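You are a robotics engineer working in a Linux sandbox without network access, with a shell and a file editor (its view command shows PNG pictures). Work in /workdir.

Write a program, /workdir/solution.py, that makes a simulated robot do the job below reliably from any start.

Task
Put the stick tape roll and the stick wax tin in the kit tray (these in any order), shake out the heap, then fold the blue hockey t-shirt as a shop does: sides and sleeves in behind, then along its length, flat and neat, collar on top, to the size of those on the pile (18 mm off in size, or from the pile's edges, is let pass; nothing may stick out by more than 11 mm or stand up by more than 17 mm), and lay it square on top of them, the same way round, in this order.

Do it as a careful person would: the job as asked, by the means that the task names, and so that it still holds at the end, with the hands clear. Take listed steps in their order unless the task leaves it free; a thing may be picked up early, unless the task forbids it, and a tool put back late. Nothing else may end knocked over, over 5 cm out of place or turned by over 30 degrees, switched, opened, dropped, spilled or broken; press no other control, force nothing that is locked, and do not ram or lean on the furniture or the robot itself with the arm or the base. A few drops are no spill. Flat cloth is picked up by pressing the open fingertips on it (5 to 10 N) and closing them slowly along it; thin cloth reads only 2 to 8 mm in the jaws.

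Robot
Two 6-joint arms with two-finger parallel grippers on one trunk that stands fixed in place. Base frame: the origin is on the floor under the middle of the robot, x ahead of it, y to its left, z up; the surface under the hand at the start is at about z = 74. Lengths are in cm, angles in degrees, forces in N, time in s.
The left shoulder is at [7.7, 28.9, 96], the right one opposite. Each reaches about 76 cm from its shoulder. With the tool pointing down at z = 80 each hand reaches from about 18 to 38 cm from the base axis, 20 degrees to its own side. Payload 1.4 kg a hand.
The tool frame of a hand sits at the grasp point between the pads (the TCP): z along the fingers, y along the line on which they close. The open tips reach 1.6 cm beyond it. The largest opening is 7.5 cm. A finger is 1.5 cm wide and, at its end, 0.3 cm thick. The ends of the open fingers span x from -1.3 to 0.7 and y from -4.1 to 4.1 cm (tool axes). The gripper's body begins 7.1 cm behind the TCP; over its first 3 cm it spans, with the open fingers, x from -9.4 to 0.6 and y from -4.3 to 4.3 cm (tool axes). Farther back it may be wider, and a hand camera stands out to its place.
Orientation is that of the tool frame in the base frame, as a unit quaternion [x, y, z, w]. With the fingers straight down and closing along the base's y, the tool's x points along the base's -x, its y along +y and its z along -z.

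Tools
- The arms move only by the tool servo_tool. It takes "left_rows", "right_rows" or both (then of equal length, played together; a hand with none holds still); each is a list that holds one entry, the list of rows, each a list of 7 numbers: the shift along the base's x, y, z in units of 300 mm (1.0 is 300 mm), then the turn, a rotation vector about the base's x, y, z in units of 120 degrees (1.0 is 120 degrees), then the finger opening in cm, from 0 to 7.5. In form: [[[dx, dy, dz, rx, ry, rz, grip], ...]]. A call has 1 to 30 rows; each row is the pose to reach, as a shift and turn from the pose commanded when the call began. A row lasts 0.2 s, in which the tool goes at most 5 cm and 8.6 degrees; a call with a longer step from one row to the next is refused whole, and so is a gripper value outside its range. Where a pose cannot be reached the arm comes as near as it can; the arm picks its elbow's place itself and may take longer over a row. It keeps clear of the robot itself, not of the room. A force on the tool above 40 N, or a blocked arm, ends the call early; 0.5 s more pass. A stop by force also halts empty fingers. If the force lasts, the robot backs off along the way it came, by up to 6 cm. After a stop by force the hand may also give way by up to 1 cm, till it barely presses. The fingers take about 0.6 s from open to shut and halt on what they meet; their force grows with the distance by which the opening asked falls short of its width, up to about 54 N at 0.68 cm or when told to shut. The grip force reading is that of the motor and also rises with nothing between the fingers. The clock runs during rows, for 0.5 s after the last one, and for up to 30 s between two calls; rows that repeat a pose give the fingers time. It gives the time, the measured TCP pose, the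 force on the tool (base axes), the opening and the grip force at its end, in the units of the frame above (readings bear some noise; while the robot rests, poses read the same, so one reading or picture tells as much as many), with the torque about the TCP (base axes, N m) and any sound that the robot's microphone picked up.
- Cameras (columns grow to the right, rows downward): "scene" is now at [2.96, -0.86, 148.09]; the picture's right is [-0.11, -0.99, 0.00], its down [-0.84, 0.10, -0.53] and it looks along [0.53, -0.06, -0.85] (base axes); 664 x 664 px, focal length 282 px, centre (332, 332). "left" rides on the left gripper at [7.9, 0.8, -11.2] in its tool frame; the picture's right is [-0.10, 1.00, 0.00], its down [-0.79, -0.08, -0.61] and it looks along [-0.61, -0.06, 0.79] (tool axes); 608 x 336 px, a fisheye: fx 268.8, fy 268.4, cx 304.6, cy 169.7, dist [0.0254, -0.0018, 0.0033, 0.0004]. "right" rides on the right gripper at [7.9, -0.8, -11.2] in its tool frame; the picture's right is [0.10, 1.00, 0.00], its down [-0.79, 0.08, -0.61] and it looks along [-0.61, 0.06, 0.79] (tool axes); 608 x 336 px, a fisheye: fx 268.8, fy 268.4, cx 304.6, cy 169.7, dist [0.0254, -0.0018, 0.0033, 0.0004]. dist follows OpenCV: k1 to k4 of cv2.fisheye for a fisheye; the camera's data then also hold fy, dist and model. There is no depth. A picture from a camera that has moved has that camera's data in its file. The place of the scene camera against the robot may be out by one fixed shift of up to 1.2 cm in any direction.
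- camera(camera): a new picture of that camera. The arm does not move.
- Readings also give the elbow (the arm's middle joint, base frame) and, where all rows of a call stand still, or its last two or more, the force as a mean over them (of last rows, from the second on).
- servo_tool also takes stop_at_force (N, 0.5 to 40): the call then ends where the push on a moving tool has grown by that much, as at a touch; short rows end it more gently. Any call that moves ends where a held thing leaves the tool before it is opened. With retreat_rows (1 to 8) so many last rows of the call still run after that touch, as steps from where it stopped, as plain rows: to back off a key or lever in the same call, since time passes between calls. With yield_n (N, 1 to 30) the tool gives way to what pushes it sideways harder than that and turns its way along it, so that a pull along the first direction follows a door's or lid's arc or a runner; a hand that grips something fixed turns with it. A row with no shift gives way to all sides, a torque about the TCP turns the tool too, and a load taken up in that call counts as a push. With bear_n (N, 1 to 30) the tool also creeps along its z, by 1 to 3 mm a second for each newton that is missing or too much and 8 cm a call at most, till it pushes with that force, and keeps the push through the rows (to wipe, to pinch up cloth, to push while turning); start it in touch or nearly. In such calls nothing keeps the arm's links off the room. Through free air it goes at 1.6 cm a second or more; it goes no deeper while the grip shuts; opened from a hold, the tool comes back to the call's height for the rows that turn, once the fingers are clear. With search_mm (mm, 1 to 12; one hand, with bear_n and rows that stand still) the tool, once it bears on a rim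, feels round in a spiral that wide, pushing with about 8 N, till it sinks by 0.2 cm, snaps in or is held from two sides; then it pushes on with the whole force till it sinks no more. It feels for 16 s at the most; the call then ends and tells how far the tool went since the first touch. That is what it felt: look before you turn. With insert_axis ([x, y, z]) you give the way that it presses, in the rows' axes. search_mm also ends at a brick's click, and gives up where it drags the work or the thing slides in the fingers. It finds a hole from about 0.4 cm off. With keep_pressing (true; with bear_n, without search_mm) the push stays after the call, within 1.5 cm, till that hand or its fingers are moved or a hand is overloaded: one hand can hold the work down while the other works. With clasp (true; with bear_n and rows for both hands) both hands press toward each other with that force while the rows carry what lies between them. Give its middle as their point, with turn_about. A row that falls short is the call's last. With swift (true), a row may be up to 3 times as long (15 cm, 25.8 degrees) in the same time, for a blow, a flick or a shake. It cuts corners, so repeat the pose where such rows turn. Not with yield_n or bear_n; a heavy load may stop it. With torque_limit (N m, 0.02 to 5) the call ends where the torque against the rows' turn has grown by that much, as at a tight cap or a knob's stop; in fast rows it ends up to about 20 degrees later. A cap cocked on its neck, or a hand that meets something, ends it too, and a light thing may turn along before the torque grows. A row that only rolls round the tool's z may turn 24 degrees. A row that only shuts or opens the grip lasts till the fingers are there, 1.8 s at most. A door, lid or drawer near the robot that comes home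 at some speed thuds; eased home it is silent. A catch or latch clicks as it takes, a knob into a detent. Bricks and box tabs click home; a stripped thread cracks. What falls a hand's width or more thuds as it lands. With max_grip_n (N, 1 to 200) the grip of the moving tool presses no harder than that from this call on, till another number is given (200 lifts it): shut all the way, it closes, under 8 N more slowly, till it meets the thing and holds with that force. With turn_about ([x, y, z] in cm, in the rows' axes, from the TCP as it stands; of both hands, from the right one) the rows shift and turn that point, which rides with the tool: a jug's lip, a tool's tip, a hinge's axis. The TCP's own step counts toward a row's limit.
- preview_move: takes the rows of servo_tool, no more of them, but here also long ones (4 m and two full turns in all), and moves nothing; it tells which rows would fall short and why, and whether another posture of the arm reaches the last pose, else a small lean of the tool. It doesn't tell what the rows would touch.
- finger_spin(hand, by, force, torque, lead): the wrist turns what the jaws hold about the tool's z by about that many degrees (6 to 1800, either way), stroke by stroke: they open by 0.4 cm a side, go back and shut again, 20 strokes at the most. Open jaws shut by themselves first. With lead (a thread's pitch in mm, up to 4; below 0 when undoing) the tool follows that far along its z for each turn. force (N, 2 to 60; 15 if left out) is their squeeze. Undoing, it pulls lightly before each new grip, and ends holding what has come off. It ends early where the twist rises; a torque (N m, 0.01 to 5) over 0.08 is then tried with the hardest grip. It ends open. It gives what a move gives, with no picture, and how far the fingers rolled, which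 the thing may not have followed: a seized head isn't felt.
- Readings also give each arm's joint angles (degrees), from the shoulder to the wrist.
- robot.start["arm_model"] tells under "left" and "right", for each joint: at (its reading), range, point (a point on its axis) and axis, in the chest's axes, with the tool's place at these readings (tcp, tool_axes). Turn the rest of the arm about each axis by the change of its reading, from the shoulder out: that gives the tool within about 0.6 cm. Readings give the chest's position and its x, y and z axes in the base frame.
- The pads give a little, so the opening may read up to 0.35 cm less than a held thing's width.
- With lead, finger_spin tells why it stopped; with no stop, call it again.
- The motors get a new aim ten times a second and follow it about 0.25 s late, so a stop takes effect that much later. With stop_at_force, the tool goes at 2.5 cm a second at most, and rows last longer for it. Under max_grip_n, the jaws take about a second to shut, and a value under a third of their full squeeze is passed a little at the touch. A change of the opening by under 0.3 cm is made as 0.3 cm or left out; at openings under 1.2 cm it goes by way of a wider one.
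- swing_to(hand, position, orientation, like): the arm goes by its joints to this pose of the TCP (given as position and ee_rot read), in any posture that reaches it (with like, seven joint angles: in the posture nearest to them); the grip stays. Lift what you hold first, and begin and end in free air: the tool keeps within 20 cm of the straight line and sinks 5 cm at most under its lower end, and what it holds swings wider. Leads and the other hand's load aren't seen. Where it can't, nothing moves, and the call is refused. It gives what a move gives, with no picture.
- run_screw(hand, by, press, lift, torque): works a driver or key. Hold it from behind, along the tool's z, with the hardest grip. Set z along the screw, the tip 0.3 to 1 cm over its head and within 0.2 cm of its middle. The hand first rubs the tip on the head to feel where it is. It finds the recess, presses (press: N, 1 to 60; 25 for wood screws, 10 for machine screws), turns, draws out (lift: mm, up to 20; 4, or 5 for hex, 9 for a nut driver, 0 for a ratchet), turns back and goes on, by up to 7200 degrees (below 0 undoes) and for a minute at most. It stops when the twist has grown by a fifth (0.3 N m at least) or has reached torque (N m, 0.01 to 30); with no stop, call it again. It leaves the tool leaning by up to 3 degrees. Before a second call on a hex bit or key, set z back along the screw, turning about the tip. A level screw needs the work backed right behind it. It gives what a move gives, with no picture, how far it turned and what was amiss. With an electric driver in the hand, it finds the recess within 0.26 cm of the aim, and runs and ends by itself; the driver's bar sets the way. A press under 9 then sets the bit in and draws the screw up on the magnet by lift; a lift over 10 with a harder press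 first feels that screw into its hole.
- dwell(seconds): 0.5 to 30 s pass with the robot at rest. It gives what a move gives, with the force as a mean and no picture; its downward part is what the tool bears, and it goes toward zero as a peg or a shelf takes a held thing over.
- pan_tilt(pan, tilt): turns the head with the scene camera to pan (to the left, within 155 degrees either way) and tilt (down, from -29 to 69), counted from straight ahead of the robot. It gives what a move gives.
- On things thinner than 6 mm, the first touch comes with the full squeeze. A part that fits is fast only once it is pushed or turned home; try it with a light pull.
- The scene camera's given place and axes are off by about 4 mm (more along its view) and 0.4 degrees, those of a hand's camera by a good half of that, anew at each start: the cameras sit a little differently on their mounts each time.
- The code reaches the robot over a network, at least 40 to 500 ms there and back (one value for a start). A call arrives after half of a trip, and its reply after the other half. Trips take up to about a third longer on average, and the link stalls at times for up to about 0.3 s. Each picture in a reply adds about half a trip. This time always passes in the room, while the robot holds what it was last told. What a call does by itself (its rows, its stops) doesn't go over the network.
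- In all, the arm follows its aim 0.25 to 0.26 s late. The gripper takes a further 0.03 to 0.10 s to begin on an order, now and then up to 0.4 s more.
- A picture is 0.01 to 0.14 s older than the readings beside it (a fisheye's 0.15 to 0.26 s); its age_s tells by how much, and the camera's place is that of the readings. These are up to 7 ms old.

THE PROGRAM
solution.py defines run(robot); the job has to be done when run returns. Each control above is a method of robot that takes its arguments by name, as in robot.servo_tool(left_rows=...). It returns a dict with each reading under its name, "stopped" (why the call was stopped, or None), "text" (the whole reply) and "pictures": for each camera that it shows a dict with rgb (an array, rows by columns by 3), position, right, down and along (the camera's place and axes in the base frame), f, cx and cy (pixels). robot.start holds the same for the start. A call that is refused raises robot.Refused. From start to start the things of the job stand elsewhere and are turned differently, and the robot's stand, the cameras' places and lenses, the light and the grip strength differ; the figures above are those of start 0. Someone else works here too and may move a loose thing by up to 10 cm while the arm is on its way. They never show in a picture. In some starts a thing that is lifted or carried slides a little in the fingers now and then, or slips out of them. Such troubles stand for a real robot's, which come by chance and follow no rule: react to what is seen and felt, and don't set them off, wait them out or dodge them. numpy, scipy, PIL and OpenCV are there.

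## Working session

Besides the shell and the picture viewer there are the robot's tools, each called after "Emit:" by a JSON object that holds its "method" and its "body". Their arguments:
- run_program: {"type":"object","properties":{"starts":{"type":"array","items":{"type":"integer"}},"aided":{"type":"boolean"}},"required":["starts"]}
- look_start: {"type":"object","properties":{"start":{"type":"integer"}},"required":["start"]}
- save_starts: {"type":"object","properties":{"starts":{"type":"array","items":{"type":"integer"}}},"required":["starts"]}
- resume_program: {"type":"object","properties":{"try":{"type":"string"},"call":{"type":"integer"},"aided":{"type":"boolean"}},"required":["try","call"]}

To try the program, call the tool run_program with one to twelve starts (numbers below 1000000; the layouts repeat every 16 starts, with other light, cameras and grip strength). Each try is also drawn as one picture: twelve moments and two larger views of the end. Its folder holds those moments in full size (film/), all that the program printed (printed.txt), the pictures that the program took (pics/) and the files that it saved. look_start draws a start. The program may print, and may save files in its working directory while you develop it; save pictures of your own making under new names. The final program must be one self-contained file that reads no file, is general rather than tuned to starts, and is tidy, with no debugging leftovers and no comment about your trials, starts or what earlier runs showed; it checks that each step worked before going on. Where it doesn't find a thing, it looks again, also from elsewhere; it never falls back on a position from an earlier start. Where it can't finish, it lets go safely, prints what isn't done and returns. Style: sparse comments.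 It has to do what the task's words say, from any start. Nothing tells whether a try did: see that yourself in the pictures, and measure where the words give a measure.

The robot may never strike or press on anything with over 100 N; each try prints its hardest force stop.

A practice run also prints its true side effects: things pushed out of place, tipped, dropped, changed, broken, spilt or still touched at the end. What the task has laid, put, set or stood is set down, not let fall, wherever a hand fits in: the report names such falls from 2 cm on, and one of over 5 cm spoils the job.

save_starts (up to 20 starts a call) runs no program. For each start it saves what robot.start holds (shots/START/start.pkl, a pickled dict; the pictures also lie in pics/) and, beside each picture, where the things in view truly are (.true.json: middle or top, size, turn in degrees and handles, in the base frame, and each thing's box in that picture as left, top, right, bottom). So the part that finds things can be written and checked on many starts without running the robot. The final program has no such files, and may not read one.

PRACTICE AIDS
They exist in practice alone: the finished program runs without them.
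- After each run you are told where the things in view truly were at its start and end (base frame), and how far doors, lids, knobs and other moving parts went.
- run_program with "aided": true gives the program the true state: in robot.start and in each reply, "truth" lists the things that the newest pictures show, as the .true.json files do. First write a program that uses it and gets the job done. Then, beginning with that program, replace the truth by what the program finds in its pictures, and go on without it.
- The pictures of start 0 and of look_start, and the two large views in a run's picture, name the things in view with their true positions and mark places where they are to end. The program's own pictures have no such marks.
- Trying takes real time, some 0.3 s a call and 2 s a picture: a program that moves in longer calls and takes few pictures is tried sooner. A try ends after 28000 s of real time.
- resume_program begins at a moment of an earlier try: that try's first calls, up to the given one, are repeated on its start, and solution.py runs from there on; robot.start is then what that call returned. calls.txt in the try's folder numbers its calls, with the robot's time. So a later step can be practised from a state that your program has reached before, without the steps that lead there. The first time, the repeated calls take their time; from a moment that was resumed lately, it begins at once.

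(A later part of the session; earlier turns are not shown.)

```bash
cd /workdir; cat dev/things.py; cat dev/dbg.py; cat /tmp/r.py; cat /tmp/towsim.py
```

```text
# ---------------------------------------------------------------- tape roll and wax tin

GRASP_Z = TABLE + 2.3
HEAD = (-18, 55)


def on_table(A, spare=0.0):
    return (GRID[..., 0] > A.edge - spare) & (GRID[..., 1] < A.end + spare - 1)


def overhang(A):
    return np.abs(GRID[..., 0] - A.edge + 3) < 3


def look_for(A, find):
    """find(view) in the usual view, then with the arms farther off, then with the head turned."""
    A.park(angle=85 if A.packet else 50)
    found = find(A.scene())
    if found is None:
        A.park(angle=85)
        for pan, tilt in (HEAD, (15, 50), (-45, 50), (0, 69), (-15, 35)):
            A.robot.pan_tilt(pan=pan, tilt=tilt)
            found = find(A.scene())
            if found is not None:
                break
        A.robot.pan_tilt(pan=HEAD[0], tilt=HEAD[1])
    return found


def choose_slot(tray, hand, taken):
    """A place in the tray, in its own axes, that leaves room for the other thing."""
    slots = np.array([(a, b) for a in np.arange(-4, 4.1, 0.5) for b in np.arange(-1.6, 1.7, 0.8)])
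    far = stretch_to(hand, tray(*slots.T))
    cost = 0.4 * np.maximum(far - 61, 0) ** 2 + np.abs(slots[:, 1]) + 1.5 * np.maximum(np.abs(slots[:, 0]) - 3.5, 0)
    others = slots if taken is None else tray.local(taken)[None]
    total = cost[:, None] + (cost if taken is None else 0) + 2.0 * np.maximum(7.2 - norm(slots[:, None] - others), 0) ** 2
    i, j = np.unravel_index(total.argmin(), total.shape)
    return slots[j if taken is None and far[j] > far[i] else i]


def holding_point(p, R, z):
    return xyz(p - 0.6 * R[:2, 2] + 0.3 * R[:2, 0], z)


def plan_carry(hand, p, target, obstacles):
    """Cost and tool axes for taking a round thing at p and for setting it down, still level, at target."""
    room, options = outside_by(obstacles), []
    for pitch in range(0, 46, 5):
        puts = [(tip, tool(radial(hand, target), pitch + tip)) for tip in (0, 5, 10, 15) if pitch + tip <= 50]
        puts = [(tip, R) for tip, R in puts if min(margin(hand, holding_point(target, R, GRASP_Z + h), R) for h in (0.5, 5)) >= 3]
        for off in range(-75, 76, 15) if puts else ():
            take = tool(radial(hand, p) + off, pitch)
            at = holding_point(p, take, GRASP_Z)
            if min(margin(hand, at + h * UP, take) for h in (0, 6)) >= 3:
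                *fingers, camera = sample(room, to_cell([p + 4.2 * take[:2, 1], p - 4.2 * take[:2, 1], (at + take @ CAMERA)[:2]]), 9)
                cost = (0.1 * pitch + 0.6 * puts[0][0] + 0.03 * abs(off) + 4 * sum(max(2.0 - f, 0) for f in fingers)
                        + 0.15 * max(pitch - 25, 0) * max(4.0 - max(camera, 0), 0))
                options.append((cost, take, puts[0][1]))
    return min(options, key=lambda o: o[0], default=None)


def come_down(A, hand, name, p, find, grasp, R, opening):
    """Steers the open fingers by the hand's camera, in which find(view) tells p anew, to the place grasp(p)."""
    A.travel({hand: (grasp(p + A.offset[hand]) + 5.5 * UP, R, opening)}, clear=TABLE + 14)
    for look in range(4):
        A.last = A.robot.dwell(seconds=0.5)
        seen = find(A.close_up(hand))
        if seen is None or norm(seen - p) > 3.5:
            raise Trouble(f'the {name} is not where it was')
        miss = grasp(seen) + 3.0 * UP - A.pos(hand)
        log('  seen', seen - p, 'miss', miss)  # DEV
        if look and abs(miss @ R[:, 1]) < 0.4 and norm(miss) < 1.0:
            break
        A.move(hand, A.cmd[hand][0] + miss, n=3)
    A.offset[hand] = seen - p
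    A.move(hand, A.cmd[hand][0] + miss - 3.0 * UP, n=4, stop_at_force=14)
    if A.pos(hand)[2] > grasp(seen)[2] + 1.2:
        raise Trouble(f'a finger came down on the {name}')


def take_round(A, hand, name, p, take):
    near = on_table(A, 0.5) & (norm(GRID - p) < 18)
    come_down(A, hand, name, p, lambda view: find_round(view, name, near), lambda p: holding_point(p, take, GRASP_Z), take, 7.5)
    A.move(hand, grip=0, max_grip_n=36)
    state(A, hand, 'gripped')  # DEV
    if abs(A.width(hand) - ROUND[name][1]) > 0.8:
        raise Trouble(f'the {name} is not in the fingers')


def put_round(A, hand, name, slot, take, put):
    size, level = ROUND[name][1], A.pos(hand)[2]
    for _ in range(3):
        over = holding_point(A.tray(*slot) + A.offset[hand], put, level + 5.5)
        A.travel({hand: (over, leaned(hand, over, put), 0)}, clear=level + 5.5)
        seen = find_tray(A.scene(), on_table(A), A.tray)
        log('  tray', A.tray.o, A.tray.yaw, seen and (seen.o, seen.yaw))  # DEV
        if seen is not None and norm(seen(*slot) - A.tray(*slot)) < 1.5:
            break
        A.tray = look_for(A, lambda view: find_tray(view, on_table(A))) or A.tray
        slot = slot if norm(A.tray(*slot) - over[:2]) < norm(A.tray(*-slot) - over[:2]) else -slot
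        put = rot(UP, radial(hand, A.tray(*slot)) - yaw_of(put)) @ put
    rest = level + 0.5 + 2.5 * abs(take[2, 2] - put[2, 2])
    for share in (1, 0.4):
        if abs(A.width(hand) - size) > 1.0:
            raise Trouble(f'the {name} slipped out')
        low = holding_point(A.tray(*slot * share) + A.offset[hand], put, rest) + A.cmd[hand][0] - A.pos(hand)
        put = leaned(hand, low + 4.5 * UP, put, 1.0)
        A.move(hand, low + 4.5 * UP, put, n=2)
        A.move(hand, low, n=5, stop_at_force=10)
        state(A, hand, 'put')  # DEV
        if A.pos(hand)[2] < rest + 1.2:
            break
        A.move(hand, xyz(A.cmd[hand][0], rest + 4.5), n=2)
    else:
        raise Trouble(f'the {name} does not go down in the tray')
    A.move(hand, grip=min(size + 1.0, 7.5), max_grip_n=200)
    over = A.cmd[hand][0] + 8 * UP - 2 * xyz(put[:, 2], 0)
    A.move(hand, over, leaned(hand, over, put), n=4)


def clutter(A, view):
    return (view.plan('blue') | view.plan('teal', ROUND_TOP) | view.plan('dark', ROUND_TOP - 1)) & on_table(A)


def tray_grips(T):
    """Places on the tray's walls, each with the heading of its wall."""
    for turn in (0, 90, 180, 270):
        W, (length, width) = Frame(T.o, T.yaw + turn), TRAY[::-1] if turn % 180 else TRAY
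        yield from (Frame(W(3.5 - length / 2, s * (width / 2 - 0.3)), W.yaw) for s in (1, -1))


def slide_tray(A, goals):
    """Takes the tray by a wall and slides it to the handiest of the goals."""
    T, hand, options = A.tray, 'left', []
    room = outside_by(clutter(A, A.scene()) & (distance_to_box(T, TRAY, GRID) > 0.5))

    def grasp(p, R):
        return xyz(p, TABLE + 1.7) - TIP * R[:, 2]

    for G in (Frame(goal.o, T.yaw + wrap(goal.yaw + k - T.yaw)) for goal in goals for k in (0, 180)):
        swept = [box_corners(Frame(T.o + (G.o - T.o) * t, T.yaw + (G.yaw - T.yaw) * t), TRAY, [0]) for t in np.linspace(0.1, 1, 10)]
        bump = beyond(2.0, sample(room, to_cell(np.concatenate(swept)), 9).min())
        for ends in zip(tray_grips(T), tray_grips(G)):
            off = [abs(wrap(W.yaw - radial(hand, W.o))) for W in ends]
            for pitch in range(0, 50, 3) if max(off) < 80 else ():
                poses = [(grasp(W.o + A.offset[hand], tool(W.yaw, pitch)), tool(W.yaw, pitch)) for W in ends]
                if all(margin(hand, p + d, R) >= 2.5 for p, R in poses for d in ((1, 0, 0), 5.5 * UP)):
                    options.append((pitch + 0.2 * sum(off) + 0.1 * abs(G.yaw - T.yaw) + 15 * bump, pitch, G, *ends))
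                    break
    if not options:
        raise Trouble('the tray is out of reach')
    _, pitch, G, start, end = min(options, key=lambda o: o[0])
    log('TRAY', T.o, T.yaw, 'to', G.o, G.yaw, 'grip', start.o, start.yaw, end.o, end.yaw, 'pitch', pitch, 'cost', _)  # DEV

    def find(view):
        seen = find_tray(view, on_table(A, 2), T)
        return seen and Frame(seen.o, T.yaw + wrap(seen.yaw - T.yaw, 180))(*T.local(start.o))

    R = tool(start.yaw, pitch)
    come_down(A, hand, 'tray', start.o, find, lambda p: grasp(p, R), R, 4.0)
    A.tray_home = A.tray_home or T
    A.move(hand, grip=0, n=2)
    state(A, hand, 'wall')  # DEV
    if 0.03 < A.width(hand) < 1.5:
        at, rows = A.cmd[hand][0], []
        for t in through([[0], [1]], 2 / max(norm(G.o - T.o), 4))[:, 0]:
            W, axes = Frame(T.o + (G.o - T.o) * t, T.yaw + (G.yaw - T.yaw) * t), rot(UP, (G.yaw - T.yaw) * t) @ R
            rows.append((at + grasp(W(*T.local(start.o)), axes) - grasp(start.o, R), axes, 0))
        A.play({hand: rows})
        state(A, hand, 'slid')  # DEV
    A.move(hand, grip=3.0)
    over = A.cmd[hand][0] + 7 * UP
    A.move(hand, over, leaned(hand, over, A.cmd[hand][1]), n=3)


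def bring_tray(A, goals):
    """Tells whether the tray is seen at one of the goals in the end."""
    for attempt in range(5):
        A.tray = look_for(A, lambda view: find_tray(view, on_table(A)))
        log('tray at', A.tray and (A.tray.o, A.tray.yaw), [t for t in getattr(A, 'truth', None) or [] if 'tray' in t['name']])  # DEV
        if A.tray and any(norm(A.tray.o - G.o) < 2.8 and abs(wrap(A.tray.yaw - G.yaw, 180)) < 15 for G in goals):
            return True
        try:
            if A.tray and attempt < 4:
                slide_tray(A, goals)
        except Trouble as trouble:
            print('Trying again:', trouble)
            log('TROUBLE', trouble)  # DEV
    return False


def in_the_way(tray):
    return tray is not None and box_corners(tray, TRAY, [0])[:, 1].min() < 24


def clear_tray(A):
    """Slides the tray to the left, to be put back at the end. Tells whether it did."""
    places = [Frame((x, min(29 + half, A.end - 2 - half)), yaw) for x in (62, 66) for yaw, half in ((0, TRAY[1] / 2), (90, TRAY[0] / 2))]
    return in_the_way(A.tray) and bring_tray(A, [G for G in places if not in_the_way(Frame(G.o - [0, 2], G.yaw))])


def stow(A, name, p, taken):
    view = A.scene()
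    obstacles = (clutter(A, view) | view.plan('yellow', TABLE + 2)) & (norm(GRID - p) > ROUND[name][1] / 2 + 1.2)
    options = []
    for hand in SIDE:
        slot = choose_slot(A.tray, hand, taken)
        plan = plan_carry(hand, p, A.tray(*slot), obstacles)
        options += [(*plan, hand, slot)] if plan else []
    if (not options or stretch_to('left', A.tray.o) > 59.5) and clear_tray(A):
        return
    if not options:
        raise Trouble(f'no arm reaches both the {name} and the tray')
    _, take, put, hand, slot = min(options, key=lambda o: o[0])
    log(name, hand, p, slot, 'take', take[:, 2], 'put', put[:, 2])  # DEV
    try:
        take_round(A, hand, name, p, take)
        put_round(A, hand, name, slot, take, put)
    except Trouble:
        if A.grip[hand] == 0:
            if A.width(hand) > 2:
                A.travel({hand: (holding_point(p + A.offset[hand], take, GRASP_Z + 1.5), take, 0)}, clear=GRASP_Z + 5.5)
                A.move(hand, xyz(A.cmd[hand][0], GRASP_Z), n=3, stop_at_force=10)
            A.move(hand, grip=7.5, max_grip_n=200)
        raise


def stow_both(A):
    """Returns the names of the things that are not seen in the tray."""
    for attempt in range(10):
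        A.tray = look_for(A, lambda view: find_tray(view, on_table(A)))
        places = {name: look_for(A, lambda view: find_round(view, name, on_table(A, -0.5))) for name in ROUND}
        places = {name: p for name, p in places.items() if p is not None and A.tray}
        inside = {name: p for name, p in places.items() if distance_to_box(A.tray, np.subtract(TRAY, ROUND[name][1]), p) < 0.5}
        left = [name for name in places if name not in inside]
        log('things', A.tray and A.tray.o, places)  # DEV
        if len(inside) == len(ROUND) or attempt == 9 or (attempt > 1 and not left):
            return [name for name in ROUND if name not in inside]
        try:
            if left:
                name = left[attempt % len(left)]
                stow(A, name, places[name], next(iter(inside.values()), None))
        except Trouble as trouble:
            print('Trying again:', trouble)
            log('TROUBLE', trouble)  # DEV


import os, time, traceback
LOG = open('log.txt', 'a') if __name__ != 'lib' else None
T0 = time.time()
START = int(os.getcwd().split('start')[-1].split('_')[0]) if 'start' in os.getcwd() else 0


def log(*a):
    with np.printoptions(precision=1, suppress=True, linewidth=200):
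        print(*[round(x, 2) if isinstance(x, float) else x for x in a], file=LOG, flush=True)


def state(A, hand, tag=''):
    r = A.last
    log(f"{tag:8s} t={r['clock']:.1f} real={time.time() - T0:.0f}", hand, 'tip', A.felt_tip(hand), 'cmd', A.tip(hand), 'F', r[hand + '_ft_force'], 'w', r[hand + '_width'], 'gf', r[hand + '_grasp_force'], r['stopped'] or '')


def keep(A, tag):
    import json
    from PIL import Image
    if not hasattr(A, 'pic'): return
    os.makedirs('tags', exist_ok=True)
    name = f"tags/{int(A.last['clock']):04d}_{tag}_{A.pic[0]}"
    Image.fromarray(A.pic[1]['rgb']).save(name + '.png')
    json.dump({k: (v.tolist() if isinstance(v, np.ndarray) else v) for k, v in A.pic[1].items() if k != 'rgb'}, open(name + '.json', 'w'), default=str)


def side_view(A, centre, bearings, distance, height, tag):
    if not OPT.get('sides'): return
    for b in bearings:
        R = tool(b, 45); p = xyz(centre - distance * dirv(b), TABLE + height) - TIP * R[:, 2]
        if margin('right', p, R) > 3 and margin('right', p + 6 * UP, R) > 1 and (p + R @ CAMERA)[0] > 18:
            A.travel({'right': (p, R, 7.5)}, clear=TABLE + 13); A.last = A.robot.dwell(seconds=0.5); A.picture('right'); keep(A, tag)
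            return True


def press_test(A, F):
    if not OPT.get('press'): return
    for a, b in OPT['press']:
        p = F(a, b); R = stance(A, 'right', p, F.yaw, 90)[1]
        if R is None: continue
        A.travel({'right': (xyz(p + A.offset['right'], TABLE + 9.5) - TIP * R[:, 2], R, 7.0)}, clear=TABLE + 12)
        A.move('right', A.cmd['right'][0] - 4.0 * UP, n=4, stop_at_force=10)
        A.play({'right': [A.now('right')] * 4}, bear_n=5); state(A, 'right', 'press')
        A.move('right', A.cmd['right'][0] + 7.0 * UP, n=3)
        facts(A, 'pressed', True)


def facts(A, tag='', shoot=False):
    if shoot:
        A.picture('scene')
    keep(A, tag)
    sh = [t for t in getattr(A, 'truth', None) or [] if 'blue' in t['name']]
    if sh:
        pts = np.array(sh[0]['own_corners'] + [sh[0]['neck']])
        log('  PTS', tag, f"t={A.last['clock']:.0f}", ' '.join('%s(%.1f,%.1f,%.1f)' % (n, *p) for n, p in zip('hR hL sL sR nk'.split(), pts)), 'top', sh[0]['top_z'])


import pickle
RUN = int(os.getcwd().split('/')[-1][:3]) if os.getcwd().split('/')[-1][:3].isdigit() else 0


class TimeUp(Exception):
    pass


class Counted:
    def __init__(self, robot, n=0):
        self.r, self.n, self.start, self.Refused = robot, n, robot.start, robot.Refused
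        self.limit = OPT.get('real', 1e9)

    def __getattr__(self, name):
        def call(**k):
            if time.time() - T0 > self.limit and name == 'camera' and k['camera'] == 'scene':
                raise TimeUp()
            self.n += 1
            return getattr(self.r, name)(**k)
        return call


def mark(A, name, *args):
    d = {k: v for k, v in A.__dict__.items() if k not in ('robot', 'last', 'pic')}
    flat = lambda v: ('F', v.o, v.yaw) if hasattr(v, 'yaw') else v
    if d.get('packet'): d['packet'] = None
    pickle.dump(({k: flat(v) for k, v in d.items()}, [flat(v) for v in args]), open(f'mark_{A.robot.n}.pkl', 'wb'))
    log('MARK', name, A.robot.n)
    return args[0] if args else None


def restore(robot, run, n):
    A = Arms(Counted(robot, n))
    d, args = pickle.load(open(f'/workdir/runs/{run}/mark_{n}.pkl', 'rb'))
    full = lambda v: Frame(*v[1:]) if isinstance(v, tuple) and isinstance(v[0], str) else v
    A.__dict__.update({k: full(v) for k, v in d.items()})
    return (A, *map(full, args))


COUNT = {}


def stop_here(A, step):
    COUNT[step.__name__] = COUNT.get(step.__name__, 0) + 1
    return A.last['clock'] > OPT.get('clock', 1e9) or step.__name__ == OPT.get('until') or COUNT.get('shake_out', 0) > OPT.get('shakes', 99) or COUNT.get('laid', 0) >= OPT.get('lays', 99)

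import os,re,glob
os.environ['MODS']='lib vis things moves fold heap tow dbg'
exec(open('/workdir/dev/all.py').read())
ims=[];labs=[]
for f in sorted(glob.glob('/workdir/runs/02*/tags/*_packet_scene.png')):
    d=f.split('/tags')[0]; t=open(d+'/log.txt').read()
    m=re.findall(r'PTS packet t=\d+ .*nk\(([^)]*)\) top ([\d.]+)',t)
    if not m: continue
    v=View(load(f))
    try: mask=filled(closed(v.cloth(1.2),8))
    except Exception: continue
    F,L,sides=oblong(GRID[mask],180)
    if not 19<L<29: continue
    a,b=np.meshgrid(np.arange(-1,27,0.125),np.arange(-13,13,0.125),indexing='ij')
    uv=v.pixel(F(a,b,1.8))
    sh=np.log(sample(v.colour[...,2],uv)+0.01); blue=sample(v.masks['blue'],uv)>0.9
    zone=grown(blue,-7)&(a>15)&(a<L-2.5)
    g=cv2.GaussianBlur(sh,(0,0),2)
    e=np.hypot(cv2.Sobel(g,cv2.CV_32F,1,0),cv2.Sobel(g,cv2.CV_32F,0,1))
    pr=~blue&(a>2)&(a<L-2)&(np.abs(b)<8)
    r=e[zone].mean()
    print(d[-12:],'top',m[0][1],'nk z',m[0][0].split(',')[-1],'L %.1f W %.1f'%(L,np.median(np.diff(sides))),'rough %.3f'%r,'sd %.3f'%g[zone].std(),'print end %.1f'%np.percentile(a[pr],99))
    ims.append(np.clip(sample(v.pic['rgb'],uv)*1.15,0,255).astype(np.uint8)[::-1,::-1].copy()); labs.append('%s %s %.2f'%(d.split('/')[-1].replace('_start',':'),m[0][1],r))
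sheet(ims,8,'/workdir/v/a.png',labs)
import os,sys
os.environ['MODS']='lib vis things moves fold heap tow'
exec(open('/workdir/dev/all.py').read())
P=[(48.8,-54.2,-6.1,29),(46.2,-72.2,26.2,24),(49.1,-68,2.3,23.7),(42.3,-61.7,15.4,23.5),(56.7,-68.8,-3.6,29),(58.6,-61,-20.3,24.5),(60.4,-55.9,-22,28),(42.3,-70.7,-25.8,23),(40,-61,-3,23.5),(55.2,-63.2,-22.2,27.7),(47,-74,-4.7,28),(37.1,-80.4,12.3,19)]
class A: pass
def path(A,start,goal,trail,W=6,K=3,reach=70):
    t=np.linspace(0,1,41); distance=norm(goal[0]-start[0])
    def roll(q):
        headings=np.interp(t,np.linspace(0,1,9),[start[1],*q[1:],goal[1]])
        steps=dirv((headings[1:]+headings[:-1])/2)*q[0]/40
        points=start[0]+np.r_[[[0,0]],np.cumsum(steps,0)]
        return points+trail*dirv(headings),headings,points
    def residuals(q):
        hand,headings,points=roll(q)
        late=1+2*np.clip(1.5-(1-t[1:])*distance/16,0,1)
        return np.r_[W*(points[-1]-goal[0]),2*beyond(stretch_to('right',hand),reach),0.15*(q[0]-distance),0.06*late*np.diff(headings),beyond(min(A.edge+8,start[0][0]),points[:,0])]
    bearing=goal[1]+np.clip(wrap(heading(goal[0]-start[0])-goal[1]),-K*distance,K*distance)
    guess=np.interp(np.arange(1,8),(0,3,5,8),(start[1],bearing,bearing,goal[1]))
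    bounds=([0,*[goal[1]-1-K*distance+min(0,start[1]-goal[1])]*7],[1.6*distance+5,*[goal[1]+1+K*distance+max(0,start[1]-goal[1])]*7])
    return roll(least_squares(residuals,[distance+.01,*guess],bounds=bounds,xtol=1e-3,ftol=1e-3).x)
def trial(p,seed,new,G=77,lead=3.5,gain=1.0,W=6,stops=(40,27,19,13,8,4),trims=2,K=3):
    rng=np.random.default_rng(seed); A.edge=p[3]; size=np.array([23.7,21.2]); goal=Frame(p[:2],p[2])
    held=(1.7,3.0)-size/2; reach,slant=norm(held),heading(held); trail=reach+G/reach
    F=Frame((A.edge+12+rng.uniform(0,3),rng.uniform(-6,3)),rng.uniform(175,197))
    Lt,Lp=rng.uniform(17.5,21),rng.uniform(14.5,19); side=rng.normal(0,0.03)
    S=dict(h=F(*held),a=F.yaw+slant,turn=0)
    def true(): return Frame(S['h']-reach*dirv(S['a']),S['a']-slant)
    def pull(to):
        for q in through([S['h'],to],0.5):
            d=q-S['h']; dist=norm(true().o-goal.o); L=np.interp(dist,(9,18),(Lp,Lt))
            da=math.degrees((d@dirv(S['a']+90)+side*norm(d)*(dist<25))/L)+rng.normal(0,0.5)*norm(d)**.5
            S['a']+=da; S['h']=q; S['turn']+=abs(da)
    def see(final=False):
        T=true(); up=np.interp(norm(T.o-goal.o),(3,12),(0,2.5))
        return Frame(T.o+up*dirv(S['a'])+(Frame((0,0),T.yaw)(rng.normal(0,1.0),rng.normal(0,0.35)) if final else rng.normal(0,0.8,2)),T.yaw+rng.normal(0,2 if final else 3.5))
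    def trailing(P,lead=0.0): return P(*held)-trail*dirv(P.yaw+slant-lead),P.yaw+slant-lead
    old=[32,15,7,0]; looks=0
    for i in range(10):
        hand,headings,points=path(A,trailing(F),trailing(goal,lead),trail,W,K)
        if new:
            left=np.r_[np.cumsum(norm(np.diff(hand,axis=0))[::-1])[::-1],0]
            stop=next((d for d in stops if d<left[0]-3),0)
        else:
            stop=old[i]; left=np.linspace(1,0,len(points))*norm(np.diff(points,axis=0)).sum()
        n=max(int((left>=stop).sum()),2)
        hand+=S['h']-hand[0]; hand=base_of('right')+(hand-base_of('right'))*np.minimum(1,71/stretch_to('right',hand))[:,None]
        for q in hand[1:n]: pull(q)
        guess=Frame(points[n-1]+(trail-reach)*dirv(headings[n-1]),headings[n-1]-slant); seen=see(stop<5); looks+=1
        g=1.0 if stop>30 else gain
        F=guess if rng.random()<0.1 else Frame(guess.o+g*(seen.o-guess.o),guess.yaw+g*(seen.yaw-guess.yaw))
        if not stop: break
    for _ in range(trims):
        along,across=Frame(F.o,F.yaw+slant).local(goal.o); share=(trail-reach)/trail
        swing=(across*share+math.radians(goal.yaw-F.yaw)*trail*0.35)/(share**2+0.35)
        shift=Frame((0,0),F.yaw+slant)(np.clip(along,0,3.0),0.8*swing)
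        if norm(shift)<0.6: break
        pull(S['h']+shift*min(1,4/norm(shift))); F=see(True)
    T=true(); return np.abs(corner_errors(T,goal,size)[1]).max(),looks,S['turn']
for name,k in eval(sys.argv[1]):
    r=np.array([[trial(p,s*50+i,**k) for s in range(10)] for i,p in enumerate(P)])
    print(name,'mean',r[...,0].mean(1),'all %.2f  p(<1.5) %.2f p(<1.8) %.2f looks %.1f turn %.0f'%(r[...,0].mean(),(r[...,0]<1.5).mean(),(r[...,0]<1.8).mean(),r[...,1].mean(),r[...,2].mean()),np.sort(r[...,0].ravel())[-5:],flush=True)
```

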